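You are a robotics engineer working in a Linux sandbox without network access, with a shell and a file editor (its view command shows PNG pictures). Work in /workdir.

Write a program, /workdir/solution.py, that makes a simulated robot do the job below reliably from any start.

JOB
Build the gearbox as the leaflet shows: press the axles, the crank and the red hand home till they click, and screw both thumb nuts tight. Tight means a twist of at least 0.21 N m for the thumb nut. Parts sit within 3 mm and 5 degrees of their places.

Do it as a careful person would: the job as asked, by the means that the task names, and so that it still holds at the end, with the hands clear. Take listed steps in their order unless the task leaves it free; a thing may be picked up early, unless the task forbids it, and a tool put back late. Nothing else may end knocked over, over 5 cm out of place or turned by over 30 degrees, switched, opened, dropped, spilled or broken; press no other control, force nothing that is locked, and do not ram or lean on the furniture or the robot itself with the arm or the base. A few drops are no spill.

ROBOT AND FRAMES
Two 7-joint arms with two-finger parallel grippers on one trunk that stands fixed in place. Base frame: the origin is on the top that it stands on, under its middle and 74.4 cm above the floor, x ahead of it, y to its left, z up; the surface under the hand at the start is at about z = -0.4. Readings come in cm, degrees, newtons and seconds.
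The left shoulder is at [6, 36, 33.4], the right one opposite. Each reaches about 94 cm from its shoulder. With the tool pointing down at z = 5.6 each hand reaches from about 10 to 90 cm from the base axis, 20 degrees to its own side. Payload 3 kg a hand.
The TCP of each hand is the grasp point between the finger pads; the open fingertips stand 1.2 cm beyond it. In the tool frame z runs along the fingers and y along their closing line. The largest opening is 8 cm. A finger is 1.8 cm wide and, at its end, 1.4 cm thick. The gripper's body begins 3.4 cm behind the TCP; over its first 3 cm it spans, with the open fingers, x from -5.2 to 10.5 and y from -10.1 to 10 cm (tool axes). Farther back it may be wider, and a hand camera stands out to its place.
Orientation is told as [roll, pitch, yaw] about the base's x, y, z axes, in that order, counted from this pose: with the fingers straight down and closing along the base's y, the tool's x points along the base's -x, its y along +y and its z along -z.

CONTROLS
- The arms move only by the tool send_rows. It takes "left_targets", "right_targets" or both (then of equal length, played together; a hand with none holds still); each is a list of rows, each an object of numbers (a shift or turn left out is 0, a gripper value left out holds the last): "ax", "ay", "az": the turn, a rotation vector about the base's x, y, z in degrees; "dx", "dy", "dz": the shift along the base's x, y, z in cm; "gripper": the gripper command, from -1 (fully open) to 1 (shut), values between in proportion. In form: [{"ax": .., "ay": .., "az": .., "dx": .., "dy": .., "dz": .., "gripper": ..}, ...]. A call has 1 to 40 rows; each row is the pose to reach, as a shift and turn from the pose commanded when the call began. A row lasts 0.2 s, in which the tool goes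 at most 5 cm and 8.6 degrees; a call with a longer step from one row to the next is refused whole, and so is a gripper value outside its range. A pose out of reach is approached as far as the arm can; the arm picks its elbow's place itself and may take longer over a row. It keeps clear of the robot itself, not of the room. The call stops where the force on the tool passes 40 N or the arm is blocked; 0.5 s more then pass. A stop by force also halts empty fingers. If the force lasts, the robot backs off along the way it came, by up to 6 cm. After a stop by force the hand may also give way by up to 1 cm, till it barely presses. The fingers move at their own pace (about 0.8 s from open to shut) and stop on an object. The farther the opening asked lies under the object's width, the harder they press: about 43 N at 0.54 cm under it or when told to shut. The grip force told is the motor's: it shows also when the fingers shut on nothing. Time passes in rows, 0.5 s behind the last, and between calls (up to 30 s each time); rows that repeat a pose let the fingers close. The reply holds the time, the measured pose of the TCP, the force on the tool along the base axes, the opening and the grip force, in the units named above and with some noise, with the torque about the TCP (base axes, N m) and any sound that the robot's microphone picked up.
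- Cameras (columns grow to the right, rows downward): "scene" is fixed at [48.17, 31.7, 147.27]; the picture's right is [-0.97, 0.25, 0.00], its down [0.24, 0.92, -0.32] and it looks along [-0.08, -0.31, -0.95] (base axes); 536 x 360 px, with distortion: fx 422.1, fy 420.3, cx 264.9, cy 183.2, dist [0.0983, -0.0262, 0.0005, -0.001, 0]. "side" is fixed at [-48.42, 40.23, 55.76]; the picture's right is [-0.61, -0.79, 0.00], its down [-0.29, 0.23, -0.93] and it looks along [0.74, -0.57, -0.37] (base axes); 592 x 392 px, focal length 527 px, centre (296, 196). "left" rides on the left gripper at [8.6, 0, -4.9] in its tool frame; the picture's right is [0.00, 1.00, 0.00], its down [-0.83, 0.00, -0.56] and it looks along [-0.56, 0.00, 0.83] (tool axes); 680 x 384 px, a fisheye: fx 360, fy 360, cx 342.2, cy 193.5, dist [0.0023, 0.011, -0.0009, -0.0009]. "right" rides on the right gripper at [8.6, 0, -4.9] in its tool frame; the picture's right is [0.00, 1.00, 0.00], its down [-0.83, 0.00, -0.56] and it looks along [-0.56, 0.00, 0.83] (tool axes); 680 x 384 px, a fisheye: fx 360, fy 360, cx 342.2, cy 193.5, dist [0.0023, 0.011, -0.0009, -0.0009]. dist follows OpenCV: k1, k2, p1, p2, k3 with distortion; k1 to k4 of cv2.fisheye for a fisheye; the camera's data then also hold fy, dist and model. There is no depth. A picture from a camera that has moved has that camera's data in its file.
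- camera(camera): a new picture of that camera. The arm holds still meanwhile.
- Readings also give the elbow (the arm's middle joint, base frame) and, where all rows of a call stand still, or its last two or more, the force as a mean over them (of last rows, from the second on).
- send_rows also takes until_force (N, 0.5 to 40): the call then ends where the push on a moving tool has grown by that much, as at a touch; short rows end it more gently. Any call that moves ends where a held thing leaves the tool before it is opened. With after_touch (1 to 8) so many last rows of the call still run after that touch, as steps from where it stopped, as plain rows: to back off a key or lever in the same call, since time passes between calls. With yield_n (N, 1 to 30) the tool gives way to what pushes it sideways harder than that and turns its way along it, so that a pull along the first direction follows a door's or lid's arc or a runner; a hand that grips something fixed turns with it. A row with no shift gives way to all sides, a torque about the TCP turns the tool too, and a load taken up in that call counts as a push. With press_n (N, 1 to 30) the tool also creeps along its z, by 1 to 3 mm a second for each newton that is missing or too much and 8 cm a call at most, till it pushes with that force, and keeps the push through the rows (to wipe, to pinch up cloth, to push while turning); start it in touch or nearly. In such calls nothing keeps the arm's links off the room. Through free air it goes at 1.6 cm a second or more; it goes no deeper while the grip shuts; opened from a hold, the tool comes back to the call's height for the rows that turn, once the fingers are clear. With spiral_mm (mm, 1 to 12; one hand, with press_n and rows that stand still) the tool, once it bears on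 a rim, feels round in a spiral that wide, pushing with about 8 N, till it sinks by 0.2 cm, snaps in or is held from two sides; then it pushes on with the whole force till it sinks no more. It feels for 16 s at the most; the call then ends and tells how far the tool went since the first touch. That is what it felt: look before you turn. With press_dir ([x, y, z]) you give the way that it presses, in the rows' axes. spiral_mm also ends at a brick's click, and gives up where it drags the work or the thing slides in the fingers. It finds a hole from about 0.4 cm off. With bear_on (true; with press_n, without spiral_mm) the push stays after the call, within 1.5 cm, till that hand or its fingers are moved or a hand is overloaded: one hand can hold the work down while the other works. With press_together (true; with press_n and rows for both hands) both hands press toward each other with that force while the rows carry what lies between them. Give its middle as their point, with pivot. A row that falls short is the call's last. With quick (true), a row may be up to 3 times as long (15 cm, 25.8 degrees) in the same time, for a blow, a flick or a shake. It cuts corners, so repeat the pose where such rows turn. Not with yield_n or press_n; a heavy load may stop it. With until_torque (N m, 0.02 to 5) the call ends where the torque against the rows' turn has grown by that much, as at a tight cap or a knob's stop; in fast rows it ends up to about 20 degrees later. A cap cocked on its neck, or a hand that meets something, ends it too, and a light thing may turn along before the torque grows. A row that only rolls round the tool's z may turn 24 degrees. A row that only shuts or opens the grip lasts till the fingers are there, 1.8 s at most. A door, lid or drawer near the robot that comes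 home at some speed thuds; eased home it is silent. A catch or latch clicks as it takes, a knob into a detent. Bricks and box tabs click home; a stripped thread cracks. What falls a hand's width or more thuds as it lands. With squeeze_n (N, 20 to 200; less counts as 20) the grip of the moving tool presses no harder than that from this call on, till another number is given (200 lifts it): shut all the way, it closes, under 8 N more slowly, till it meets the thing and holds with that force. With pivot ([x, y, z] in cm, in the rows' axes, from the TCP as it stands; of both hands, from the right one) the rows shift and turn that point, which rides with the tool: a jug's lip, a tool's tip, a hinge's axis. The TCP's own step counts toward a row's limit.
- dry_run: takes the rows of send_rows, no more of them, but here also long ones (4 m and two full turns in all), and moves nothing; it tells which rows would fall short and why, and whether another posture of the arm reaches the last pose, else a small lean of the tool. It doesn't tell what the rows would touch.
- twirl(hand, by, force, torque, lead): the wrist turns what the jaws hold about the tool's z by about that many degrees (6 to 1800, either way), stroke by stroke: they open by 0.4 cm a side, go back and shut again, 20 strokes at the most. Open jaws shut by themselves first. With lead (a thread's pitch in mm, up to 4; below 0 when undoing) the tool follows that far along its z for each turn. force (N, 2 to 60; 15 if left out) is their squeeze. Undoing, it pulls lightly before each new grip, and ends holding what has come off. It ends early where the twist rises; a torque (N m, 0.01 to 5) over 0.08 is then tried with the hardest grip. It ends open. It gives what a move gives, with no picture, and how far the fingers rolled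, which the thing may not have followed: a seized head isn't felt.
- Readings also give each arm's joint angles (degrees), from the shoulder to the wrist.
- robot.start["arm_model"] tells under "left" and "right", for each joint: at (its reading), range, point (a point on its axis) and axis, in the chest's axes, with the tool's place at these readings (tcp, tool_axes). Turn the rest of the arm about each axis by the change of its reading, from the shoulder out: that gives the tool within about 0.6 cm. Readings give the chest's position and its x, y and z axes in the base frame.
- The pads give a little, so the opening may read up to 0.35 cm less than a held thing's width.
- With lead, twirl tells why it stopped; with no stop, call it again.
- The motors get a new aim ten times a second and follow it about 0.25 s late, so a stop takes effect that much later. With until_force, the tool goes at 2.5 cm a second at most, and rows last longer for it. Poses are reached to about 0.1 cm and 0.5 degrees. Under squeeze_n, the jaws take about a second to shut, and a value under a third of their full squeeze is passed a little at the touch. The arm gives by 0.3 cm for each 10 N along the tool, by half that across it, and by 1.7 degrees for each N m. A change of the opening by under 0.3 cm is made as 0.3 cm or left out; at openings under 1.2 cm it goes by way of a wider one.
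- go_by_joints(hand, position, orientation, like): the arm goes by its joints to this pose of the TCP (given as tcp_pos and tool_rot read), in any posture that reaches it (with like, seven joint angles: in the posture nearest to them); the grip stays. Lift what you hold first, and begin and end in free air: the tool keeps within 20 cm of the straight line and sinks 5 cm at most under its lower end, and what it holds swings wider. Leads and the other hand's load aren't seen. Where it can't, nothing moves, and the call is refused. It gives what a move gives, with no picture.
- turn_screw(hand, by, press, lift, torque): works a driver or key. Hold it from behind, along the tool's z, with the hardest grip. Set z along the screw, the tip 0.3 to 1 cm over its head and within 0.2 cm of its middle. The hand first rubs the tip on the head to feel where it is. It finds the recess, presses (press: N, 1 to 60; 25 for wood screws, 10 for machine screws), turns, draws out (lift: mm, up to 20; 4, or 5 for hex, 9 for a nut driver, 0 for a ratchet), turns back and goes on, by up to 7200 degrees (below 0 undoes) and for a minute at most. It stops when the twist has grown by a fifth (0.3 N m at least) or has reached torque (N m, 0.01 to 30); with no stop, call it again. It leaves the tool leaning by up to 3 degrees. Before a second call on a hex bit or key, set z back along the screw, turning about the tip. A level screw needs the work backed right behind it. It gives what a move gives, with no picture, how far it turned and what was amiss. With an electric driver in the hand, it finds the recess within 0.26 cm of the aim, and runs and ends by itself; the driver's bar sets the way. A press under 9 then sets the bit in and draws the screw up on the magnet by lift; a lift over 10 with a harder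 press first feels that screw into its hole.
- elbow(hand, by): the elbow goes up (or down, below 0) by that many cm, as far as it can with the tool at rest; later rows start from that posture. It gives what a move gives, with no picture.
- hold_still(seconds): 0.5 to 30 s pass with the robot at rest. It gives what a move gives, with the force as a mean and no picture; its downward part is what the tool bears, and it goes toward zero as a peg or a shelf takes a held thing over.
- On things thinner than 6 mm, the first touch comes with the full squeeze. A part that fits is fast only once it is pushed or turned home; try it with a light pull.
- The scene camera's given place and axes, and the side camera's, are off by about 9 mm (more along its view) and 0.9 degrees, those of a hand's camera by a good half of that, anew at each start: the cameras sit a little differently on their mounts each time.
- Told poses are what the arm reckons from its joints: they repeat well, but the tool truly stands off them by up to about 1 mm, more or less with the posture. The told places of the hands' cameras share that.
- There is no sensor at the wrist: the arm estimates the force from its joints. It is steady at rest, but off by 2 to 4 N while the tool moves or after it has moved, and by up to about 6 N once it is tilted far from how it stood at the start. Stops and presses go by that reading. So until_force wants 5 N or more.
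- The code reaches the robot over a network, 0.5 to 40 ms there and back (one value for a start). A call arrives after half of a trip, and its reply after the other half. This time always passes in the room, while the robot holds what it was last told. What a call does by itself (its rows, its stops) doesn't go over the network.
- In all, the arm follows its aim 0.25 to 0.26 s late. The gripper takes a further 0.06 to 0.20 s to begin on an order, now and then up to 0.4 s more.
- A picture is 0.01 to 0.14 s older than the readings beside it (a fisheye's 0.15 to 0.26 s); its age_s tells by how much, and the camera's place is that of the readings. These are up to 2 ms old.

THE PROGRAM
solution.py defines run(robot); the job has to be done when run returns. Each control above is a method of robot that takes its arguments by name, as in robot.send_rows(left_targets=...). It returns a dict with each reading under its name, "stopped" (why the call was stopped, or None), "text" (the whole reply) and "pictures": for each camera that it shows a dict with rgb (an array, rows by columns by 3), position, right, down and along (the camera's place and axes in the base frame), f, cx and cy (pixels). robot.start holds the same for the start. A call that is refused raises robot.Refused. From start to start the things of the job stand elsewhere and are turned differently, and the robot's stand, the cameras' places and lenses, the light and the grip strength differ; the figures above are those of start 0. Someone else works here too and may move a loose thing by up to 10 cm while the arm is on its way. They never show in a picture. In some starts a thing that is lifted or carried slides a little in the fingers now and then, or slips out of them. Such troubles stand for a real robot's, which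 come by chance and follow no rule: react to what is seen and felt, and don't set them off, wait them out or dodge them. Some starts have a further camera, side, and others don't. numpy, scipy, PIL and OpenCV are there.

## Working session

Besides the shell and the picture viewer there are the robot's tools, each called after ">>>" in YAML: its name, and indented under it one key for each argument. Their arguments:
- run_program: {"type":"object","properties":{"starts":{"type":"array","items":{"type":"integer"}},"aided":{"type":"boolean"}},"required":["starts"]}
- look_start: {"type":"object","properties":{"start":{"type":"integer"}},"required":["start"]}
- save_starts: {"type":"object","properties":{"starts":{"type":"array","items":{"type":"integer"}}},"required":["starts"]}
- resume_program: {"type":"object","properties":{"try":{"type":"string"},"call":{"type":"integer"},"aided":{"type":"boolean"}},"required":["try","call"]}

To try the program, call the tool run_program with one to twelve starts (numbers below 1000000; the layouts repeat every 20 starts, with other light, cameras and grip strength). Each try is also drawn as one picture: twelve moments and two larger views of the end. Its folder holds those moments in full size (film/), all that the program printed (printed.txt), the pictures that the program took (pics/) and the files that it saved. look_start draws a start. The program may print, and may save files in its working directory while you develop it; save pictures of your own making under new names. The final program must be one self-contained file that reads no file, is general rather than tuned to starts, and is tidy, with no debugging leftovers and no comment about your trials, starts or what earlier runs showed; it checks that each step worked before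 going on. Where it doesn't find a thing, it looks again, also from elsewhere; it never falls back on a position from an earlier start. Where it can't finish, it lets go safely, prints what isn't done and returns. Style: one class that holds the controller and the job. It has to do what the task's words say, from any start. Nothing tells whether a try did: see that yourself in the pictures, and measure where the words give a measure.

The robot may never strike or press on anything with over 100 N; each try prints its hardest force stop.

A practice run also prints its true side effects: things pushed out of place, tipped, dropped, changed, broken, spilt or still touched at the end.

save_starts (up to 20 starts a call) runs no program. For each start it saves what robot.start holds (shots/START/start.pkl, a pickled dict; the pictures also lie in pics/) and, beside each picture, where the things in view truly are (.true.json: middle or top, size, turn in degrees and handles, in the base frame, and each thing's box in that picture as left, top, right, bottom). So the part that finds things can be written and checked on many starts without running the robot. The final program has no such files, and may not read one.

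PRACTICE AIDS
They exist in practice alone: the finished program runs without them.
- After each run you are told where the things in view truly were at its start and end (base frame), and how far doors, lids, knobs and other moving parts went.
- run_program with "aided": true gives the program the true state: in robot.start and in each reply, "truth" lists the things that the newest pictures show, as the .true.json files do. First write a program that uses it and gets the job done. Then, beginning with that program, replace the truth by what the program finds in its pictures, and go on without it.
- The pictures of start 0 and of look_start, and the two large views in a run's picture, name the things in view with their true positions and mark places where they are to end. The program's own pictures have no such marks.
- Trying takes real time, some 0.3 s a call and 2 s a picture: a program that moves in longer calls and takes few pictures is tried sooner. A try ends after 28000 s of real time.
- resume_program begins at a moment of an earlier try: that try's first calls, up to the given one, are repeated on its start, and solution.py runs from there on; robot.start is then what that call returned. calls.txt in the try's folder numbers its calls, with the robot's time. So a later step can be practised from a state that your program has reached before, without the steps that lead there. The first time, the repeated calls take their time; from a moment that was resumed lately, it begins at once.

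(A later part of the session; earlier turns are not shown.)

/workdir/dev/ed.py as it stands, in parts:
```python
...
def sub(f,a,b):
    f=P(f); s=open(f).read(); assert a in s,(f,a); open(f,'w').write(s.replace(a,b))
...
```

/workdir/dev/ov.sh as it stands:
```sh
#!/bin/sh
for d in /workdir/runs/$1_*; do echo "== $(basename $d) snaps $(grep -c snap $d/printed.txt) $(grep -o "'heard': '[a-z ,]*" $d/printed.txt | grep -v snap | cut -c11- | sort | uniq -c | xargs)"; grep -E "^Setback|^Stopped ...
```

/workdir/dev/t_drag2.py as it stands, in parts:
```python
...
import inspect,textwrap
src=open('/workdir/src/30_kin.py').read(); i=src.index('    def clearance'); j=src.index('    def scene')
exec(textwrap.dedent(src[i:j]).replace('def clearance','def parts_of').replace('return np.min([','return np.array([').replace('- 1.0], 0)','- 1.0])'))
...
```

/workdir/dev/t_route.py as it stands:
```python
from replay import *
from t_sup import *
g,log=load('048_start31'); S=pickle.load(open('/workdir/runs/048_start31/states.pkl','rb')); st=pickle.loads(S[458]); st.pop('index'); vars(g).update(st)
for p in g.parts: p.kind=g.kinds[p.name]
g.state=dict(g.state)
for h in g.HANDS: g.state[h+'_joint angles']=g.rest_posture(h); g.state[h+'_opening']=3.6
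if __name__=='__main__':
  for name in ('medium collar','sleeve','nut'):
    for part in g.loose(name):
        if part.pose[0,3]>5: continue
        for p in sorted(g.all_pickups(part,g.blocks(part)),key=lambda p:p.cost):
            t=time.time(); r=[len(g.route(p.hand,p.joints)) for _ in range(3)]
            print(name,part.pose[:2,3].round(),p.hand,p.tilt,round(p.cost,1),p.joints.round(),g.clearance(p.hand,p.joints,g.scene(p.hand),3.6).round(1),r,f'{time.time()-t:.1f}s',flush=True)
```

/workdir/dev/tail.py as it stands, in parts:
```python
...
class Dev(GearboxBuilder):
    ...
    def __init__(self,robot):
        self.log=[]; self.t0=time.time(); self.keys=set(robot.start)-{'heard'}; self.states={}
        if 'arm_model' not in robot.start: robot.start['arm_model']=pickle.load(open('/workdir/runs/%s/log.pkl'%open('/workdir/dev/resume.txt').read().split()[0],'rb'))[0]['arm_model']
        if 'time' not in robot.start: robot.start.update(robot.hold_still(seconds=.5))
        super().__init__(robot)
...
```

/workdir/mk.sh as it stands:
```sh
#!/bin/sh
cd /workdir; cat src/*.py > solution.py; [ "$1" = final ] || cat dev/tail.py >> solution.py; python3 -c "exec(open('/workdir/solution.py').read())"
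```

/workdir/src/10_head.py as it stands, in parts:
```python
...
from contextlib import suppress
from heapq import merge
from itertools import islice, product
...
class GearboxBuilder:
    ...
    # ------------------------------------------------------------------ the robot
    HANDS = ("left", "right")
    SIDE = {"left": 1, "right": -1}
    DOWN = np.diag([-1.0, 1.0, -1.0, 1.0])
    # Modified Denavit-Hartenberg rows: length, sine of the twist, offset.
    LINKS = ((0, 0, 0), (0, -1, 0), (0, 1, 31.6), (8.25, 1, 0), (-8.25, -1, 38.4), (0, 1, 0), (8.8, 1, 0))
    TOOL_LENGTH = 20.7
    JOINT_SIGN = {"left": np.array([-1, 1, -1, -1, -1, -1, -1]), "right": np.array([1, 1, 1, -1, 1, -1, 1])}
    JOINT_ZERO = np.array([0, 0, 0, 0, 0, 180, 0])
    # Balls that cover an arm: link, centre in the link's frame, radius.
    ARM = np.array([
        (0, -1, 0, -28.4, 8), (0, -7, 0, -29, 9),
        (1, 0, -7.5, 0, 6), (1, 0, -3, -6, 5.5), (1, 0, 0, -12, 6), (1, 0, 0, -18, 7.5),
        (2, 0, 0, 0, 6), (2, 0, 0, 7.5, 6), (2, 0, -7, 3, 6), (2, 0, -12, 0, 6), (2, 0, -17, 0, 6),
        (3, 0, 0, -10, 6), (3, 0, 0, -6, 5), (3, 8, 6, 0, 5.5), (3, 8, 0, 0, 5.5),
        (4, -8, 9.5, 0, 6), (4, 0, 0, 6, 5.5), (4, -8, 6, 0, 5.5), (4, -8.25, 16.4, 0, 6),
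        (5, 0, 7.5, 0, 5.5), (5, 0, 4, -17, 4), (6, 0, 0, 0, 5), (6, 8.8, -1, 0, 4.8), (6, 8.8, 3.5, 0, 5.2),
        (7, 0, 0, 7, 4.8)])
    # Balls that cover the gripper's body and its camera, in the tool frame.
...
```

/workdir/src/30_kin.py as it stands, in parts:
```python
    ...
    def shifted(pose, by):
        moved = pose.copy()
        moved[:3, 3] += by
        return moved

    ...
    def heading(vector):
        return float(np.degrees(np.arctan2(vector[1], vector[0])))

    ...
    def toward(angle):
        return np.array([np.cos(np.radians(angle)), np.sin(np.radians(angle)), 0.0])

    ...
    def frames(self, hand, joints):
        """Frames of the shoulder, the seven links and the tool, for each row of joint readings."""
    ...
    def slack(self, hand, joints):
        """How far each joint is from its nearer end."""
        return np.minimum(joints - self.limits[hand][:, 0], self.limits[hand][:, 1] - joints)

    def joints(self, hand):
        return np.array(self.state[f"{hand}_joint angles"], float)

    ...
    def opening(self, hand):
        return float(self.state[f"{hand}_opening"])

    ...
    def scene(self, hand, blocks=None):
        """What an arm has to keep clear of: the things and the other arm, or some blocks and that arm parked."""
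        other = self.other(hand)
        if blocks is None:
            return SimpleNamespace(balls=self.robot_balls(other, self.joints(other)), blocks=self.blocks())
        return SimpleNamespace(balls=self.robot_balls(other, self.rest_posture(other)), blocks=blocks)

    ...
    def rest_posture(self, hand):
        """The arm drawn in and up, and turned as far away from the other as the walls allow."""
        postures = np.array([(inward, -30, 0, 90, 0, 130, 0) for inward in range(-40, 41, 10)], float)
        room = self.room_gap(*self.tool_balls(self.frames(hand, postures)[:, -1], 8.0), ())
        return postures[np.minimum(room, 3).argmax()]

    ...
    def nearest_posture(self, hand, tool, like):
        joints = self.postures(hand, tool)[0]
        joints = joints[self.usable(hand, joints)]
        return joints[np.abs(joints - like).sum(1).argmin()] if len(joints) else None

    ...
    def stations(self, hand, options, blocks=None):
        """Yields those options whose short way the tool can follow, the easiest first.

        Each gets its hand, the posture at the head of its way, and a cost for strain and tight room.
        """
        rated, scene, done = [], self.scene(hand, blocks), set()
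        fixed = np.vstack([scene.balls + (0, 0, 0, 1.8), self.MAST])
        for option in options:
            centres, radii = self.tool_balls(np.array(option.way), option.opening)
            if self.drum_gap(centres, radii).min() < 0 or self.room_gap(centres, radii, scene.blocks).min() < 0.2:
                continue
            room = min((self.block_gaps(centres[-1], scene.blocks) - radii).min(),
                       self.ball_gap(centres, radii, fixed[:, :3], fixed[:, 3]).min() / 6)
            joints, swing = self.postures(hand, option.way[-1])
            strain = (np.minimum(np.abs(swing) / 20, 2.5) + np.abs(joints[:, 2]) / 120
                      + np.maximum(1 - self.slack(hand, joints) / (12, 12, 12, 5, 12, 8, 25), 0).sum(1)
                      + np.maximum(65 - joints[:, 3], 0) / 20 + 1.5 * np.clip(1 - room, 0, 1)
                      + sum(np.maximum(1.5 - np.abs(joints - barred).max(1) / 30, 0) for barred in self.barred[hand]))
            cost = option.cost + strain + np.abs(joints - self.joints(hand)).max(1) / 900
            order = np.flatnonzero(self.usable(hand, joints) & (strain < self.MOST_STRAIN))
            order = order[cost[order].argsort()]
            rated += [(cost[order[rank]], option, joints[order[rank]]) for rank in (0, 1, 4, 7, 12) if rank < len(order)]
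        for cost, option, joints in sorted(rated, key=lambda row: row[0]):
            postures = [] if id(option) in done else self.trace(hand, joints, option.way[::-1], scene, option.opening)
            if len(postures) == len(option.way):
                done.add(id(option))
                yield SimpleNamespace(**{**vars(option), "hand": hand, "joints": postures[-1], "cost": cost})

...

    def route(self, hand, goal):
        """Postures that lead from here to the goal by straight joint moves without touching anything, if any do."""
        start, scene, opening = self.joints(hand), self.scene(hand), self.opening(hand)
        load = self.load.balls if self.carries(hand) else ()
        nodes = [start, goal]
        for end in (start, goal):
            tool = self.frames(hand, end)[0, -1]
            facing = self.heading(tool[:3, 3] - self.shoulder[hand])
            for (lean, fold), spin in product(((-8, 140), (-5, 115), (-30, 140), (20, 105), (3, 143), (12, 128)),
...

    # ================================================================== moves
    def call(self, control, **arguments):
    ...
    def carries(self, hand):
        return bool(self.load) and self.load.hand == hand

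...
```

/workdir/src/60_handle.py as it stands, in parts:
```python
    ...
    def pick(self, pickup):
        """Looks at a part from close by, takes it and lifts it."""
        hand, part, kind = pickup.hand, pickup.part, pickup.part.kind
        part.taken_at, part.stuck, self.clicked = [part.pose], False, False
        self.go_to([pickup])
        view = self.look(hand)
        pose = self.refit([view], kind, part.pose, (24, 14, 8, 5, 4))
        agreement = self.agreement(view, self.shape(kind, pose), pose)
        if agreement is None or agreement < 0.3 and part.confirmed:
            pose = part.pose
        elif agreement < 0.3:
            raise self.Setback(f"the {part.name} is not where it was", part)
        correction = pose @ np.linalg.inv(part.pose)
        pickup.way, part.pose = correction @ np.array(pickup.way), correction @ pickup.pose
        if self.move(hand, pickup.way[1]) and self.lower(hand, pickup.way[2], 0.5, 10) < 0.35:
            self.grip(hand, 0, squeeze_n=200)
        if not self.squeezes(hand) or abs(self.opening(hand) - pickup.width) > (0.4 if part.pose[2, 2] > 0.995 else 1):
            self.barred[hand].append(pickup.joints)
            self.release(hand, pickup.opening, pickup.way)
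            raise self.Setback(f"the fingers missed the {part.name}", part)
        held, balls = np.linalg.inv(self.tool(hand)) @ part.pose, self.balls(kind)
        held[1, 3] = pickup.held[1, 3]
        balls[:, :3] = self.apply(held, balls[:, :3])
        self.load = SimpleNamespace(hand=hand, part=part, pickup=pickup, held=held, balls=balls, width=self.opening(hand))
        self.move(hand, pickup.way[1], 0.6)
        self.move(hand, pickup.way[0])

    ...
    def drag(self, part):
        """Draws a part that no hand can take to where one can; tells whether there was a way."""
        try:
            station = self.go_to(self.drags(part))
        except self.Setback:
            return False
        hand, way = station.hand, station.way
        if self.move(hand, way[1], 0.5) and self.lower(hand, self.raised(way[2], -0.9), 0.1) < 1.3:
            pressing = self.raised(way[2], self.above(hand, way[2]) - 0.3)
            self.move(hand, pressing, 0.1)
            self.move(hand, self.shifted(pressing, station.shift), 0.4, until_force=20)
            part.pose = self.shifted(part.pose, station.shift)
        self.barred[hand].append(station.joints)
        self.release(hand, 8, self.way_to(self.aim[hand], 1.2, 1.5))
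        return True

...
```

```bash
cd /workdir && cp -r src /tmp/src_048 && cat dev/ed.py && cat > /tmp/e9.py <<'EOF'
import sys; sys.path.insert(0,'/workdir/dev')
from ed import *
s=open('/workdir/src/30_kin.py').read()
a=s.index('    def route(self, hand, goal):'); b=s.index('    # ================================================================== moves')
new='''    def joint_gaps(self, postures, others):
        return np.linalg.norm((postures - others) * self.JOINT_WEIGHT, axis=-1)

    def roomy(self, hand, postures, room_in):
        """Which postures are fit to be passed through on a route."""
        return (room_in(postures).min(1) > 1.0) & (self.slack(hand, postures).min(1) > 2) & (postures[:, 3] > 35)

    def passable(self, first, second, room_in):
        """Whether a straight joint move keeps well clear, or near its ends about as clear as those are."""
        share = np.linspace(0, 1, int(self.joint_gaps(first, second) / 2) + 12)[:, None]
        room = room_in(first + share * (second - first))
        return (room >= np.minimum(np.minimum(room[0] + 2 * share, room[-1] + 2 * (1 - share)) - 0.4, 1.5)).all()

    def detours(self, hand, start, goal):
        """Postures that may serve between two others: the arm drawn in, the tool raised, and random ones."""
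        postures, mix = [], self.random.random((120, 1))
        for end in (start, goal):
            tool = self.frames(hand, end)[0, -1]
            facing = self.heading(tool[:3, 3] - self.shoulder[hand])
            for (lean, fold), spin in product(((-8, 140), (-5, 115), (-30, 140), (20, 105), (3, 143), (12, 128)),
                                              (start[6], goal[6])):
                postures.append([-self.SIDE[hand] * facing, lean, 0, fold, 0, 180 - lean - fold, spin])
            for out, up in product((-10, 0, 6, 12), (0, 7, 14)):
                near = self.nearest_posture(hand, self.shifted(tool, self.toward(facing) * out + (0, 0, up)), end)
                if near is not None and (out or up):
                    postures.append(near)
        return [*postures, *(start + mix * (goal - start) + self.random.normal(0, 22, (120, 7)))]

    def escape(self, hand, posture, room_in):
        """Postures that wind from a tight one to the arm's rest, found by growing a random tree."""
        rest, tips, paths = self.rest_posture(hand), [posture], [[]]
        for turn in range(4000):
            aim = self.random.uniform(*self.limits[hand].T) if turn % 3 else self.random.normal(rest, 25)
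            gaps = self.joint_gaps(np.array(tips), aim)
            near = gaps.argmin()
            tip = tips[near] + (aim - tips[near]) * min(self.random.uniform(10, 45) / gaps[near], 1)
            if self.roomy(hand, tip[None], room_in) and self.passable(tips[near], tip, room_in):
                tips.append(tip)
                paths.append(paths[near] + [tip])
                if self.passable(tip, rest, room_in):
                    return paths[-1] + [rest]
        return []

    def shortest(self, hand, goal, postures, room_in):
        """The shortest passable route from here to a goal by way of some postures; it keeps a load low."""
        postures = np.reshape(postures, (-1, 7))
        nodes = np.vstack([self.joints(hand), goal, postures[self.roomy(hand, postures, room_in)]])
        length = self.joint_gaps(nodes[:, None], nodes) + 15 + 10 * np.maximum(3 - room_in(nodes).min(1), 0)
        length += 3 * np.maximum(self.frames(hand, nodes)[:, -1, 2, 3] - 18, 0) * self.carries(hand)
        cleared = set()
        for _ in range(400):
            before = dijkstra(length, indices=0, return_predecessors=True)[1]
            if before[1] < 0:
                break
            path = [1]
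            while path[0]:
                path.insert(0, before[path[0]])
            for a, b in zip(path, path[1:]):
                if (a, b) not in cleared and not self.passable(nodes[a], nodes[b], room_in):
                    length[a, b] = length[b, a] = 0
                    break
                cleared.add((a, b))
            else:
                return list(nodes[path])
        return []

    def route(self, hand, goal):
        """Postures that lead from here to the goal by straight joint moves without touching anything, if any do."""
        start, load = self.joints(hand), self.load.balls if self.carries(hand) else ()
        room_in = partial(self.clearance, hand, scene=self.scene(hand), opening=self.opening(hand), load=load)
        return (self.shortest(hand, goal, self.detours(hand, start, goal), room_in)
                or self.shortest(hand, goal, self.escape(hand, start, room_in) + self.escape(hand, goal, room_in), room_in))

'''
s=s[:a]+new+s[b:]
s=s.replace('''yield SimpleNamespace(**{**vars(option), "hand": hand, "joints": postures[-1], "cost": cost})''','''yield SimpleNamespace(**{**vars(option), "cost": cost}, hand=hand, joints=postures[-1], ending=joints)''')
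s=s.replace('''Each gets its hand, the posture at the head of its way, and a cost for strain and tight room.''','''Each gets its hand, the postures at the head and the end of its way, and a cost for strain and tight room.''')
s=s.replace('self.barred[hand].append(station.joints)','self.barred[hand].append(station.ending)')
open('/workdir/src/30_kin.py','w').write(s)
s=open('/workdir/src/60_handle.py').read()
s=s.replace('self.barred[hand].append(station.joints)','self.barred[hand].append(station.ending)').replace('self.barred[hand].append(pickup.joints)','self.barred[hand].append(pickup.ending)')
open('/workdir/src/60_handle.py','w').write(s)
sub('10_head','from heapq import merge','from functools import partial\nfrom heapq import merge')
sub('10_head','''    JOINT_ZERO = np.array([0, 0, 0, 0, 0, 180, 0])
''','''    JOINT_ZERO = np.array([0, 0, 0, 0, 0, 180, 0])
    JOINT_WEIGHT = np.array([1, 1, 0.7, 0.8, 0.4, 0.4, 0.2])
''')
EOF
python3 /tmp/e9.py && ./mk.sh && grep -n "barred\|go_to(" src/*.py && cat src/40_survey.py
```

```text
def P(f): return f if '/' in f else f'/workdir/src/{f}.py'
def sub(f,a,b):
    f=P(f); s=open(f).read(); assert a in s,(f,a); open(f,'w').write(s.replace(a,b))
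def between(f,a,b,new):
    f=P(f); s=open(f).read(); i=s.index(a); j=s.index(b,i) if b else len(s); open(f,'w').write(s[:i]+new+s[j:])
src/16_init.py:24:        self.barred = {hand: [] for hand in self.HANDS}
src/30_kin.py:246:                      + sum(np.maximum(1.5 - np.abs(joints - barred).max(1) / 30, 0) for barred in self.barred[hand]))
src/30_kin.py:355:    def go_to(self, stations):
src/30_kin.py:367:            self.barred[hand].append(station.ending)
src/40_survey.py:24:                station = self.go_to(self.both_stations(options, self.blocks()))
src/60_handle.py:13:        self.go_to([pickup])
src/60_handle.py:26:            self.barred[hand].append(pickup.ending)
src/60_handle.py:70:        station = self.go_to(stations)
src/60_handle.py:80:            station = self.go_to(self.drags(part))
src/60_handle.py:89:        self.barred[hand].append(station.ending)
src/60_handle.py:134:        station = self.go_to(self.deliveries(hand, step, held, self.blocks()))
src/60_handle.py:165:        station = self.go_to(self.either_hand(options, x))
src/60_handle.py:198:        station = self.go_to(self.either_hand(options, step.x))
src/60_handle.py:308:        self.barred = {hand: [] for hand in self.HANDS}

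    # ================================================================== looking round
    def look(self, hand):
        """A picture from a hand, taken once the arm has come to rest."""
        self.call("hold_still", seconds=0.7)
        return self.view(hand, self.robot.camera(camera=hand)["pictures"][hand], self.tool(hand), self.opening(hand))

    def look_from(self, hand, pose):
        """A picture from a pose, or None if the arm does not get there."""
        station = next(self.stations(hand, [SimpleNamespace(way=[pose], opening=self.opening(hand), cost=0)]), None)
        return self.look(hand) if station and self.travel(hand, station.joints) else None

    def inspect(self, place, count, height=14.0):
        """Pictures of a place from just above everything that stands there, each from another side."""
        views, options = [], []
        for bearing, pitch, (slant, extra) in product(range(0, 360, 20), (0, -20, 25), ((34, 0), (45, 2), (25, 8))):
            tool = self.pose(yaw=bearing, pitch=pitch) @ self.DOWN
            eye = self.apply(tool, self.CAMERA) + (0, 0, self.table + height + extra)
            spot = place - self.toward(bearing) * (eye[2] - place[2]) * np.tan(np.radians(slant - pitch / 2))
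            tool[:3, 3] = (*(spot - eye)[:2], self.table + height + extra)
            options.append(SimpleNamespace(way=[tool], opening=8, bearing=bearing, cost=abs(pitch) / 40 + extra / 8))
        with suppress(self.Setback):
            while len(views) < count:
                station = self.go_to(self.both_stations(options, self.blocks()))
                views.append(self.look(station.hand))
                options = [option for option in options if abs(self.wrap(option.bearing - station.bearing)) > 70]
        return views

    def sweep(self, shift=0.0):
        """Pictures of the table all round both arms, from above everything that stands on it."""
        views = []
        for hand in self.HANDS:
            self.park(self.other(hand))
            for bearing, reach, pitch in ((-72, 36, 36), (-40, 34, 40), (-40, 44, 5), (-3, 44, 5), (-3, 34, 40),
                                          (35, 34, 40), (35, 44, 5), (70, 34, 36)):
                bearing = bearing * self.SIDE[hand] + shift
                place = self.shoulder[hand] * (1, 1, 0) + self.toward(bearing) * reach + (0, 0, 33)
                view = self.look_from(hand, self.pose(place, bearing, pitch) @ self.DOWN)
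                if view:
                    self.chart(view)
                    views.append(view)
        self.outline_unknown()
        return views

    def calibrate(self, hand, views, over_base, rise=0.7):
        """Works out how a camera sits on its mount from the fingers in some views and the base in others."""
        fingers = [SimpleNamespace(**{**vars(view), "hidden": view.border}) for view in views]
        mounts = np.array([np.linalg.inv(view.tool) @ view.told for view in views])

        def cameras(values):
            around = [np.linalg.inv(self.nudged(self.base.pose, values[6:])) @ view.told for view in over_base]
            return np.array([*mounts, *around]) @ self.nudged(np.eye(4), values)

        values = self.adjust(fingers + over_base, [self.TIPS] * len(views) + [self.kinds["base"].shape] * len(over_base),
                             cameras, (0.5, 0.5, 0.8, 0.5, 0.5, 0.5, 1, 1, rise, 0.1, 0.1, 2), (40, 25, 14, 8, 4, 3, 2))
        self.seating[hand] = self.nudged(np.eye(4), values)
        if over_base:
            self.base.pose = self.nudged(self.base.pose, values[6:] * (1, 1, 1, 0, 0, 1))

    def circle_base(self, hand):
        """Pictures of the base from one spot above it, with the wrist turned between them."""
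        self.park(self.other(hand))
        line = (self.base.pose[:3, 3] - self.shoulder[hand]) * (1, 1, 0)
        place = self.shoulder[hand] * (1, 1, 0) + self.toward(self.heading(line)) * np.clip(np.hypot(*line[:2]), 36, 68)
        views = [self.look_from(hand, self.pose(place + (0, 0, 16), self.heading(line) + turn * self.SIDE[hand])
                                @ self.DOWN) for turn in (90, 0, -90, -180)]
        return [view for view in views if view]

    def identify(self, views, names, fallen=False, least=0.55):
        """Adds the things of some kinds to the parts, looking closer where in doubt; returns the kinds still short."""
        inspected, doubts = [], [None]
        while doubts and len(inspected) < 12 - 7 * fallen:
            colours = {self.kinds[name].colour for name in names if self.lacking(name)}
            found = [part for name, kind in self.kinds.items() if kind.colour in colours
                     for part in self.candidates(views, name, fallen)]
            seen, doubts = list(self.parts), []
            for part in sorted(found, key=lambda part: -part.belief):
                if not self.claimed(self.middle(part), part.kind, seen):
                    seen.append(part)
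                    close = any(self.apart(self.middle(part), place) < 3 for place in inspected)
                    if part.name in names and self.lacking(part.name) and part.belief > (least if close else 0.75 + fallen):
                        self.parts.append(part)
                    elif part.belief > least - 0.2 and not close:
                        doubts.append(part)
            colours = {self.kinds[name].colour for name in names if self.lacking(name)}
            doubts = {part.kind.colour: self.middle(part) for part in doubts[::-1] if part.kind.colour in colours}
            for place in doubts.values():
                inspected.append(place)
                views = views + self.inspect(place, 3)
        return [name for name in names if self.lacking(name)]

    def lacking(self, name):
        return self.kinds[name].count - sum(part.name == name for part in self.parts)

    def search(self, views, names, fallen):
        """Looks for the things of some kinds in some views and then all over the table; returns the kinds still short."""
        for shift in (18, -18):
            if not self.identify(views, names, fallen, 0.68 if fallen else 0.55):
                return []
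            views = self.sweep(shift)
            if self.base:
                views += self.inspect(self.apply(self.base.pose, (shift / 2, 0, self.PLATE)), 3, 18)
            fallen = fallen or shift < 0
        return self.identify(views, names, fallen)

    def gauge(self, fingers):
        """Calibrates both cameras on the base, whose height is felt, and on some views of the fingers."""
        close = {}
        for hand in self.HANDS[::-1]:
            close[hand], before = self.circle_base(hand), (self.seating[hand], self.base.pose)
            self.calibrate(hand, fingers[hand], close[hand])
            if not self.base.confirmed and any(self.support(view, self.base.kind.shape, self.base.pose) < 0.3
                                               for view in close[hand]):
                self.seating[hand], self.base.pose = before
                raise self.Setback("the base is not where it was", self.base)
        self.table = self.base.pose[2, 3]
        self.table += self.feel(0, self.PLATE)
        for hand in self.HANDS:
            self.base.pose[2, 3] = self.table
            self.calibrate(hand, fingers[hand], close[hand], 0.02)
        return True

    def survey(self):
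        """Maps the table, calibrates the cameras and finds the parts."""
        for hand in self.HANDS:
            self.chart(self.look(hand))
        for hand in self.HANDS:
            self.park(hand)
            self.chart(self.look(hand))
        views = self.sweep()
        own = {hand: [view for view in views if view.hand == hand] for hand in self.HANDS}
        for hand in self.HANDS:
            self.calibrate(hand, own[hand], [])
        if self.search(views, ["base"], False):
            raise self.Setback("the base was not found")
        self.base = self.parts[0]
        self.persist(lambda _: self.gauge({hand: own[hand][:4] for hand in self.HANDS}), self.steps[0])
        self.search(views, [name for name in self.kinds if name not in ("base", "axle")], False)
        for holder, slot in product(self.loose("holder"), self.SLOTS):
            self.parts.append(self.part("axle", holder.pose @ self.pose((slot, 0, 0.6)), holder.belief))
        grid = np.array(list(product(range(-20, 90), range(-100, 101), [self.table])))
        self.wood[self.cells(grid[self.block_gaps(grid, self.blocks()) < 3])] = 1

    def loose(self, name):
        return [part for part in self.parts if part.name == name and part.seat is None]

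    def locate(self, part, guesses=()):
        """Finds a thing again that has slipped or was moved: at some guessed poses, near by, or anywhere."""
        kind, before = part.kind, part.pose
        views = self.inspect(np.r_[self.middle(part)[:2], self.table + 2], 3, 16)
        poses = [*guesses] + [self.refit(views, kind, pose, (9, 6, 4)) for pose in (before, *guesses) if views]
        found = max((self.part(part.name, pose, self.belief(views, kind, pose)) for pose in poses if views),
                    key=lambda trial: trial.belief, default=self.part(part.name, before, 1))
        self.parts = [other for other in self.parts if other is not part]
        count = len(self.parts)
        if found.belief < 0.55 or any(rival.belief > found.belief + 0.1 and self.claimed(self.middle(rival), kind, [found])
                                      for rival in self.candidates(views * (found.belief < 0.85), part.name, True)):
            self.search(views, [part.name], True)
            if len(self.parts) == count:
                raise self.Setback(f"the {part.name} is lost")
            found = self.parts.pop(count)
        part.confirmed = np.linalg.norm(self.middle(found) - self.middle(part)) < 0.3
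        part.pose, part.belief = found.pose, found.belief
        self.parts.append(part)
        if part.name == "holder":
            part.pose = part.pose @ self.pose(yaw=180 * (part.pose[:3, 0] @ before[:3, 0] < 0))
            for axle in self.loose("axle"):
                if self.in_holder(axle.pose, before):
                    axle.pose = part.pose @ np.linalg.inv(before) @ axle.pose

    @staticmethod
    def in_holder(pose, holder):
        return pose[2, 2] > 0.99 and (np.abs((np.linalg.inv(holder) @ pose)[:3, 3]) < (7, 1, 1)).all()

    def holders_of(self, pose):
        return [holder for holder in self.loose("holder") if self.in_holder(pose, holder.pose)]

    def blocks(self, without=None, finished=False):
        """The things on the table as rounded blocks: x, y, yaw, half length, half width, rounding, top.

        One part may be left out, and the gearbox may be taken as finished.
        """
        left_out = without, self.load and self.load.part
        things = [(part.kind, self.place_of(part)) for part in self.parts if all(part is not other for other in left_out)]
        things += [(self.kinds[step.name], self.base.pose @ self.seat(step)) for step in self.steps if finished]
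        rows = []
        for kind, pose in things:
            solids = [solid for solids in kind.shape.values() for solid in solids]
            if kind is self.kinds["base"]:
                solids = kind.shape["grey"] + [self.cylinder(0.4, 0, self.STUD_TOP, x) for x in self.STUDS]
            for solid in solids:
                corners = self.apply(pose, solid)
                centre, size, yaw = cv2.minAreaRect(corners[:, :2].astype(np.float32))
                rounding = min(size) / 2 * (len(solid) > 8 and abs(pose[2, 2]) > 0.9)
                top = corners[:, 2].max() - 0.25 * (min(size) > 3)
                rows.append((*centre, yaw, size[0] / 2 - rounding, size[1] / 2 - rounding, rounding, top))
        return np.reshape(rows, (-1, 7))

    def place_of(self, part):
        return part.pose if part.seat is None else self.base.pose @ part.seat
```

```bash
cd /workdir/dev && sed -i 's/for _ in range(3)/for _ in range(1)/' t_route.py && OMP_NUM_THREADS=1 timeout 550 python3 t_route.py | sed 's/\[\[.*\]\]//'
```

```text
medium collar [-11. -11.] left 32 2.6 [149.  33. -31. 119.  -9.  55. -42.]  [5] 4.1s
medium collar [-11. -11.] right 20 2.7 [ 56. -21.  89. 170.   8.  20. -72.]  [4] 4.1s
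medium collar [-11. -11.] left 41 2.9 [150.  43. -34. 105.  -1.  72. -36.]  [6] 5.1s
medium collar [-11. -11.] left 50 3.3 [135.  49. -22.  89.  -2.  91. -24.]  [7] 2.7s
medium collar [-11. -11.] left -32 3.3 [  63.   57.   62.  105.  -54.   90. -169.]  [0] 7.0s
medium collar [-11. -11.] right -20 3.3 [ 56. -21.  89. 170.   8.  20. 108.]  [5] 6.3s
medium collar [-11. -11.] left -41 3.5 [ 140.   43.  -28.   99.    3.   80. -206.]  [5] 3.9s
medium collar [-11. -11.] left 56 3.6 [142.  45. -19. 100. -23.  81. -32.]  [6] 5.8s
medium collar [-11. -11.] right 41 3.7 [ 33. -24. 115. 155. -11.  45. -38.]  [4] 2.9s
medium collar [-11. -11.] right 32 4.2 [ 24.  -9. 115. 159. -27.  40. -29.]  [5] 5.7s
medium collar [-11. -11.] right 50 4.2 [ 23. -26. 128. 149. -17.  53. -31.]  [5] 3.9s
medium collar [-11. -11.] right -32 4.5 [ 111.    5.   25.  158.  -41.   46. -199.]  [4] 6.0s
medium collar [-11. -11.] right 56 4.5 [143.  20.   5. 143. -40.  70. -11.]  [5] 4.3s
medium collar [-11. -11.] right -41 4.5 [ 142.    8.   -0.  153.  -38.   54. -198.]  [4] 4.7s
sleeve [ -0. -14.] left 20 2.3 [ 36.  26.  53. 136.  -1.  29.  87.]  [3] 0.1s
sleeve [ -0. -14.] left -20 2.3 [ 36.  26.  53. 136.  -1.  29. -93.]  [3] 0.1s
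sleeve [ -0. -14.] left 0 2.6 [  58.   18.   37.  135.  -21.   32. -173.]  [3] 2.0s
sleeve [ -0. -14.] left 32 2.8 [ 23.  36.  61. 135.   0.  31.  80.]  [3] 0.1s
sleeve [ -0. -14.] left 41 3.4 [ 16.  48.  65. 134.  -5.  34.  80.]  [3] 0.3s
sleeve [ -0. -14.] left 50 4.0 [ 13.  54.  65. 132.  -0.  38.  73.]  [3] 0.2s
sleeve [ -0. -14.] left 56 4.5 [ 13.  57.  64. 130.   5.  41.  67.]  [3] 0.2s
sleeve [ -0. -14.] right 50 4.6 [ 49. -23.  95. 164. -11.  54. -33.]  [7] 3.4s
sleeve [ -0. -14.] right 41 4.7 [ 71. -16.  65. 169. -20.  49. -31.]  [8] 7.0s
sleeve [ -0. -14.] right -41 5.0 [ 106.   -8.   26.  168.  -33.   54. -201.]  [5] 5.0s
sleeve [ -0. -14.] right 56 5.1 [ 31. -17. 112. 160. -21.  60. -24.]  [5] 4.5s
nut [-12.   7.] right 32 3.0 [153.  27. -30. 127. -15.  50. -40.]  [6] 4.2s
nut [-12.   7.] left -32 3.3 [-134.   36.  -72.  167.   15.   11.   90.]  [3] 0.1s
nut [-12.   7.] right 41 3.4 [149.  31. -23. 121. -21.  60. -34.]  [4] 4.0s
nut [-12.   7.] left 32 3.6 [ 19. -22. 120. 150.  -7.  41. -42.]  [4] 3.8s
nut [-12.   7.] right 50 3.7 [135.  38. -10. 107. -21.  79. -23.]  [5] 3.2s
nut [-12.   7.] left 50 3.8 [-123.   57.  -55.  168.   39.    4.  -99.]  [3] 0.6s
nut [-12.   7.] right 56 3.9 [129.  42.  -2. 101. -26.  88. -20.]  [5] 3.6s
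nut [-12.   7.] left 56 4.0 [-117.   64.  -53.  167.   39.    9.  -93.]  [3] 1.3s
nut [-12.   7.] left 41 4.1 [ 12. -25. 129. 145. -12.  50. -36.]  [4] 3.5s
```

```bash
cd /workdir && echo "pass" > dev/patch.py && echo "048_start31 458" > dev/resume.txt && ./mk.sh && sed -n '456,460p' runs/048_start31/calls.txt | cut -c1-150
```

```text
456 1005.5 s send_rows
457 1006.7 s hold_still
458 1006.7 s camera
459 1010.3 s send_rows
460 1015.4 s go_by_joints
```

>>> resume_program:
  try: "048_start31"
  call: 458
  aided: true

```text
start 31: the program ran to its end; ended at 2578 s after 768 calls; force stops 0; side effects: none; picture: runs/049_start31/film.png
truly, at the start (base frame, cm): gearbox base middle [25.1, 24.3, 5.1], turned -130.0 degrees; short brass collar middle [13.3, 28.0, 0.2], turned -107.0 degrees; short brass collar middle [8.2, 18.9, 0.2], turned -35.0 degrees; medium brass collar middle [-10.7, -11.3, 0.8], turned -155.0 degrees; tall brass collar middle [6.3, 14.0, 1.3], turned -20.0 degrees; input pinion middle [45.1, 62.5, 3.2], turned -134.0 degrees; double gear middle [11.8, 1.9, 1.9], turned -37.0 degrees; double gear middle [23.9, 47.8, 1.3], turned -88.0 degrees; output gear middle [9.5, -12.1, 2.4], turned 30.0 degrees; pillar sleeve middle [44.8, 52.6, 2.4], turned -64.0 degrees; pillar sleeve middle [-0.3, -14.6, 2.4], turned -143.0 degrees; wooden bridge middle [39.8, 15.0, 0.2], turned -116.0 degrees; scale ring middle [38.2, -15.3, 0.2], turned -145.0 degrees; steel axle middle [51.6, 45.9, 4.1], turned 127.0 degrees; steel axle middle [48.5, 43.5, 4.1], turned 127.0 degrees; steel axle middle [45.3, 41.1, 4.1], turned 127.0 degrees
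truly, at the end (base frame, cm): gearbox base middle [25.1, 24.4, 5.1], turned -130.0 degrees; short brass collar middle [26.9, 26.5, 2.2], turned 6.0 degrees; short brass collar middle [30.4, 30.6, 2.2], turned -161.0 degrees; tall brass collar middle [19.8, 18.2, 3.3], turned 53.0 degrees; input pinion middle [30.4, 30.7, 6.2], turned -145.0 degrees; double gear middle [26.9, 26.5, 4.9], turned -155.0 degrees; double gear middle [23.4, 22.4, 5.4], turned -162.0 degrees; output gear middle [19.8, 18.2, 7.6], turned 4.0 degrees; pillar sleeve middle [34.6, 35.5, 4.4], turned -86.0 degrees; pillar sleeve middle [15.7, 13.4, 4.4], turned 147.0 degrees; wooden bridge middle [25.1, 24.4, 7.6], turned -131.0 degrees; scale ring middle [19.8, 18.3, 8.5], turned 88.0 degrees; steel axle middle [26.9, 26.5, 4.3], turned 96.0 degrees; steel axle middle [19.8, 18.2, 4.3], turned 95.0 degrees; steel axle middle [23.4, 22.3, 4.3], turned 65.0 degrees; steel axle middle [30.5, 30.6, 4.3], turned -102.0 degrees
```

```bash
cd /workdir && sh dev/ov.sh 049 50; grep -c REFUSED runs/049_start31/printed.txt;  grep REFUSED runs/049_start31/printed.txt | cut -c1-220 | head; grep -E "pick |feel" runs/049_start31/printed.txt | grep -v agree | cut -c1-140
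```

```text
== 049_start31 snaps 2 
the arm did not get there.
 located medium collar [-10.61 -11.13 -0.18] -> [-10.82 -11.16 -0.18] up 1.0 belief 0.91
the arm did not get there.
the tall collar slipped.
 located tall collar [23.96 4.1 -0.18] -> [23.92 4.05 -0.18] up 1.0 belief 0.91
The gearbox is built.
2
    #477 REFUSED go_by_joints it found no way there; nothing moved
    #1035 REFUSED go_by_joints it found no way there; nothing moved
  pick medium collar left [-10.61 -11.13  -0.18] tilt 32 w 1.8 cost 2.54 [149.  33. -31. 119.  -9.  55. -42.]
  pick medium collar left [-10.82 -11.16  -0.18] tilt -32 w 1.8 cost 3.31 [  63.   58.   62.  104.  -54.   90. -169.]
  pick medium collar left [-10.82 -11.16  -0.18] tilt 32 w 1.8 cost 2.58 [149.  33. -31. 119.  -9.  55. -42.]
  pick tall collar right [24.    4.   -0.18] tilt 0 w 1.8 cost 0.13 [ 66.  10.   0. 149.  -0.  21. -59.]
  pick tall collar right [23.92  4.05 -0.18] tilt 0 w 1.8 cost 0.03 [ 66.  10.  -0. 149.  -0.  21.  16.]
  pick pinion left [45.16 62.55 -0.2 ] tilt 20 w 1.8 cost 0.44 [-29.  20.  -4. 125.  -1.  56.  -6.]
  feel -8.175 9.85 -> 0.019
  pick white gear right [11.8   2.05 -0.19] tilt -20 w 2.1 cost 2.17 [  40.   11.   37.  144.    3.   45. -156.]
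  feel -2.725 7.3 -> 0.059
  pick blue gear left [23.98 47.92 -0.2 ] tilt 41 w 2.1 cost 1.4 [-31.   4.  -2. 156.  -0.  61.  -0.]
  feel 2.725 7.3 -> -0.021
  pick green gear left [  9.67 -11.98  -0.19] tilt 32 w 1.8 cost 1.96 [ 36.  29.  39. 125.   9.  52.  46.]
  feel 8.175 10.5 -> -0.021
  pick sleeve left [44.9  52.65 -0.2 ] tilt 32 w 2.2 cost 0.89 [-25.  21.   1. 123.   1.  68.   2.]
  feel -14.48 7.35 -> 0.009
  pick sleeve left [ -0.22 -14.43  -0.19] tilt 20 w 2.2 cost 2.24 [ 36.  26.  53. 136.  -1.  29.  87.]
  feel 14.48 7.35 -> 0.02
  pick bridge right [39.82 15.05 -0.2 ] tilt 20 w 3.2 cost 1.4 [59. 55. -1. 67. -1. 77. -6.]
  feel 0.0 8.35 -> 0.039
  pick ring right [ 38.29 -15.16  -0.2 ] tilt -20 w 5.0 cost 0.47 [  26.   13.    6.  142.    1.   44. -175.]
  feel 8.175 9.25 -> 0.03
  pick nut right [41.2  30.43 -0.18] tilt -20 w 3.0 cost 0.59 [ 35.  53.  29.  86.  -8.  36. -61.]
  feel -14.48 9.95 -> 0.819
  feel -14.48 9.95 -> 0.059
  pick nut right [-12.34   6.66  -0.18] tilt 32 w 3.0 cost 2.93 [153.  27. -30. 127. -15.  50. -40.]
  feel 14.48 9.95 -> 0.76
  feel 14.48 9.95 -> 0.02
  pick crank left [56.98 59.52  0.9 ] tilt -10 w 5.1 cost 0.33 [-48.  24.  21. 135.  -2.  16. -46.]
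  pick crank left [56.   60.   -0.18] tilt 20 w 2.2 cost 0.38 [-24.  34.  -2. 105.  -1.  61.  -4.]
  pick red hand right [31.39 -6.23 -0.18] tilt 0 w 2.2 cost 0.14 [ 50.   6.   0. 157.  -0.  16.  82.]
```

```bash
cd /workdir && sed -n '1,75p' runs/049_start31/printed.txt | cut -c1-330
```

```text
STEP 6 # 458 medium collar 2.725 t 1006.7 real 0 base [25.13 24.32 -0.18] -130.37
  pick medium collar left [-10.61 -11.13  -0.18] tilt 32 w 1.8 cost 2.54 [149.  33. -31. 119.  -9.  55. -42.]
    #459 l send  [26.99 26.27 12.51] [  0.   32.1 -40.3] F [-2.3 -0.2  1.1] Tz 0.17 op 3.58 0.0  
    #460 l go_b  [14.55 -6.21 59.36] [-43.4 -11.4 -76.6] F [ 0.7 -0.5  3.5] Tz -0.07 op 3.58 0.0  
    #461 l go_b  [-15.73  45.29  96.41] [  7.6 -54.2 146.3] F [ 0.2 -0.9  4.8] Tz -0.04 op 3.58 0.0  
    #462 l go_b  [-41.57  18.95  52.27] [-10.  -15.9 167.1] F [ 0.4 -0.5  1.5] Tz 0.31 op 3.58 0.0  
    #463 l go_b  [-42.03   1.89  32.81] [  -4.9   -2.  -172.7] F [ 0.3 -1.   2. ] Tz 0.08 op 3.58 0.1  
    #464 l go_b  [-12.85 -11.64   8.36] [   0.    32.  -167.7] F [-0.3 -0.6  3. ] Tz 0.16 op 3.58 0.1  
    #466 look ([-10.7, -11.3, 0.8], -155.0, 0, [-0.3, 1.8])
  agree pick 0.83
    #467 l send  [-10.96 -11.34   4.96] [   0.1   32.1 -167.7] F [-0.9  0.1  1.8] Tz 0.19 op 3.58 0.1  
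    #468 l send {'until_force': 10} [-10.99 -11.34   1.98] [   0.1   32.  -167.7] F [-0.5  0.3  4.1] Tz -0.03 op 3.58 0.0  
    #469 l send {'squeeze_n': 200} [-10.99 -11.34   1.98] [   0.1   32.  -167.7] F [-0.6  0.3  4.2] Tz -0.04 op 1.73 30.1  
    #470 l send  [-10.95 -11.35   4.98] [   0.1   32.  -167.7] F [ 0.3 -0.8  1.4] Tz 0.19 op 1.73 30.3  
    #471 l send  [-13.11 -11.73   8.34] [   0.1   32.  -167.7] F [-0.7 -1.1  1. ] Tz 0.15 op 1.73 30.2  
  picked: op 1.73 held [-0.99  0.    1.93]
    #472 l go_b  [-34.13  -4.93  67.13] [ 50.3  32.9 173.7] F [ 0.7 -3.2  2.2] Tz 0.08 op 1.73 30.6  
    #473 l go_b  [-29.52  12.65  95.62] [ 76.3   5.2 158.7] F [-2.  -0.7  5.6] Tz 0.06 op 1.73 30.1  
    #474 l go_b  [-19.98  25.49 108.22] [ 94.7  -3.8 146.8] F [-1.1 -0.9  7.2] Tz 0.07 op 1.73 29.9  
    #475 l go_b  [ -4.67  39.41 116.74] [116.9  -8.8 132.9] F [-2.6  0.7  9.1] Tz 0.19 op 1.73 30.0  
    #476 l go_b  [-11.44  22.74 109.98] [ 99.4 -18.6 150. ] F [-0.4  0.6  8.8] Tz -0.01 op 1.73 29.9  
    #477 l go_b  [-9.5   6.   99.62] [ 80.2 -27.4 172.9] F [ 1.  -2.7  5.4] Tz -0.39 op 1.73 30.1  
    #477 REFUSED go_by_joints it found no way there; nothing moved
    #478 l send  [-7.54  1.97 96.31] [  74.4  -28.8 -179.5] F [-0.2 -1.5  7.2] Tz 0.0 op 1.73 30.2  {'left hand out of reach, approached as far as the arm can': "row 5 (row 5: the arm would meet the robot's body; short by 1.1 cm and 1.0 degrees)"}
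    #479 l go_b  [-11.82  20.14 108.57] [ 97.1 -19.8 152.9] F [-1.9 -0.7  7.7] Tz 0.05 op 1.73 29.9  
    #480 l go_b  [ -4.86  39.28 116.71] [116.8  -8.9 133. ] F [-1.1 -0.8  8.4] Tz -0.02 op 1.73 30.2  
Setback: the arm did not get there.
    #481 l go_b  [-15.93  25.3  108.9 ] [ 94.5  -5.7 142.5] F [-2.  -0.8  7.7] Tz 0.02 op 1.73 29.9  
    #482 l go_b  [-24.7   14.44  97.23] [ 74.    2.4 149.2] F [ 0.  -1.5  5.3] Tz -0.07 op 1.73 30.5  
    #483 l go_b  [-32.75   2.47  69.66] [ 37.   28.  151.5] F [-2.1 -1.7  2.8] Tz 0.28 op 1.73 30.3  
    #484 l go_b  [-12.81 -11.57   8.41] [   0.    31.9 -167.7] F [-1.1  0.1  3. ] Tz 0.09 op 1.73 30.1  
    #485 l send  [-10.92 -11.32   5.05] [   0.1   31.9 -167.8] F [-1.8 -0.2  0.9] Tz 0.17 op 1.73 30.2  
    #486 l send {'until_force': 7} [-11.02 -11.32   1.99] [   0.    31.9 -167.8] F [-1.9 -0.4  2.8] Tz 0.24 op 1.73 30.1  
    #487 l send  [-11.01 -11.33   1.99] [   0.    32.  -167.8] F [-1.9 -0.5  3.1] Tz 0.24 op 3.62 0.1  
    #488 l send  [-11.   -11.33   4.9 ] [   0.    32.  -167.8] F [-0.8 -1.2  1. ] Tz 0.17 op 3.62 0.2  
    #489 l send  [-13.08 -11.78   8.41] [   0.    31.9 -167.8] F [-0.7 -0.9  0.5] Tz 0.16 op 3.62 0.1  
  put down medium collar [-10.61 -11.13  -0.18] 1.0
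    #490 l send  [-13.07 -11.79   8.38] [   0.    32.  -167.8] F [-0.6 -0.9  0.5] Tz 0.16 op 7.99 0.0  
    #491 l go_b  [-36.98   6.72  20.22] [  -1.1    0.8 -138.7] F [ 0.1 -0.4  0.1] Tz 0.2 op 7.99 0.1  
    #492 l go_b  [-22.45  -1.24  17.78] [  0.1 -19.9 -40. ] F [0.1 0.4 0.9] Tz 0.23 op 7.99 0.0  
    #494 look ([-10.8, -11.2, 0.8], -156.0, 0, [-0.3, 1.8])
    #495 r send  [ 31.17 -31.58  69.36] [-0.2  9.9 10.1] F [-1.8  0.3  0.8] Tz -0.21 op 7.99 0.0  
    #496 l go_b  [-29.37   2.45  82.21] [-166.4   70.6  -52.5] F [-2.1 -0.2  7.7] Tz 0.23 op 7.99 0.2  
    #497 l go_b  [-12.44  16.05 108.34] [-172.7   52.1  -19.8] F [-3.6 -0.1  6.9] Tz 0.18 op 7.99 0.2  
    #498 l go_b  [32.95 26.68 88.26] [ 57.3  22.  -64.8] F [0.3 0.1 1.7] Tz 0.23 op 7.99 0.1  
    #499 l go_b  [25.51 52.49 69.25] [ 0.  10.  40.2] F [ 0.6 -0.4  3.2] Tz 0.12 op 7.99 0.0  
    #500 r go_b  [35.36  2.26 65.84] [ 26.3 -38.7  73.1] F [-0.6 -0.3 -1.4] Tz -0.27 op 7.99 0.1  
    #501 r go_b  [ 5.62 -1.88 86.42] [ 37.4 -53.4  80.6] F [-2.  -0.5 -2.8] Tz -0.5 op 7.99 0.0  
    #502 r go_b  [-19.73  -9.89  74.95] [  4.  -31.7  87. ] F [-0.8 -1.9 -0.1] Tz -0.09 op 7.99 0.1  
    #503 r go_b  [-13.63 -13.73  23.8 ] [ 0.  -0.1 39.9] F [-0.9 -0.9  0.7] Tz -0.03 op 7.99 0.1  
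    #505 look ([-10.8, -11.2, 0.8], -156.0, 0, [-0.3, 1.8])
    #506 r go_b  [ -5.8  -19.45  17.82] [  0.1  25.1 119.8] F [-0.7  0.7  0.9] Tz 0.04 op 7.99 0.1  
    #508 look ([-10.8, -11.2, 0.8], -156.0, 0, [-0.3, 1.8])
  located medium collar [-10.61 -11.13  -0.18] -> [-10.82 -11.16  -0.18] up 1.0 belief 0.91
  pick medium collar left [-10.82 -11.16  -0.18] tilt -32 w 1.8 cost 3.31 [  63.   58.   62.  104.  -54.   90. -169.]
    #509 l send  [25.55 52.47 69.26] [ 0.1 10.  40. ] F [ 0.4 -0.8  3.5] Tz 0.08 op 3.55 0.0  
    #510 r go_b  [-26.15 -21.2   58.62] [ 11.3  -8.6 118.5] F [-0.1 -1.2  0. ] Tz -0.19 op 7.99 0.0  
    #511 r go_b  [ 8.39 -2.91 80.96] [66.4 -9.8 79.2] F [-3.1 -0.9 -1.5] Tz -0.62 op 7.99 0.1  
    #512 r go_b  [ 31.14 -31.61  69.33] [ 0.1  9.7 10.1] F [-1.   0.3  0.2] Tz -0.1 op 7.99 0.1  
Setback: the arm did not get there.
  pick medium collar left [-10.82 -11.16  -0.18] tilt 32 w 1.8 cost 2.58 [149.  33. -31. 119.  -9.  55. -42.]
    #513 l go_b  [28.27  8.83 88.17] [  6.5 -58.8 -37.2] F [-1.7 -2.   4. ] Tz 0.18 op 3.55 0.2  
    #514 l go_b  [ -3.44   5.53 100.03] [135.6 -87.  145.7] F [-0.8  1.8  9.5] Tz 0.06 op 3.55 0.0  
    #515 l go_b  [-22.93  35.15 106.8 ] [165.2 -56.7  60.3] F [-0.6  1.4  8.8] Tz 0.04 op 3.55 0.0  
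    #516 l go_b  [-40.83   8.81  62.52] [ 61.5  32.4 140.9] F [-1.8 -1.6  4.7] Tz 0.03 op 3.55 0.1  
    #517 l go_b  [-32.96  -4.49  13.8 ] [  -7.9   12.  -153.3] F [-0.1 -0.8  0.2] Tz 0.18 op 3.55 0.1  
    #518 l go_b  [-13.07 -11.67   8.37] [  -0.2   31.8 -167.7] F [-0.2 -1.   2.8] Tz 0.02 op 3.55 0.1  
    #520 look ([-10.8, -11.2, 0.8], -156.0, 0, [-0.3, 1.8])
  agree pick 0.83
    #521 l send  [-10.97 -11.29   4.99] [   0.    31.9 -167.6] F [-0.2  0.2  2.5] Tz 0.09 op 3.55 0.1  
    #522 l send {'until_force': 10} [-10.99 -11.29   1.97] [   0.    31.9 -167.5] F [-2.3 -1.2  2.2] Tz 0.24 op 3.55 0.1  
    #523 l send {'squeeze_n': 200} [-10.99 -11.29   1.97] [   0.    31.9 -167.5] F [-2.5 -1.5  2.3] Tz 0.24 op 1.73 29.7  
    #524 l send  [-10.99 -11.28   4.93] [   0.    31.9 -167.6] F [-1.4 -0.9  0.5] Tz 0.11 op 1.73 29.9  
    #525 l send  [-13.07 -11.78   8.39] [   0.    31.9 -167.6] F [-1.  -1.1  2. ] Tz 0.19 op 1.73 30.2  
  picked: op 1.73 held [-0.99  0.    1.92]
```

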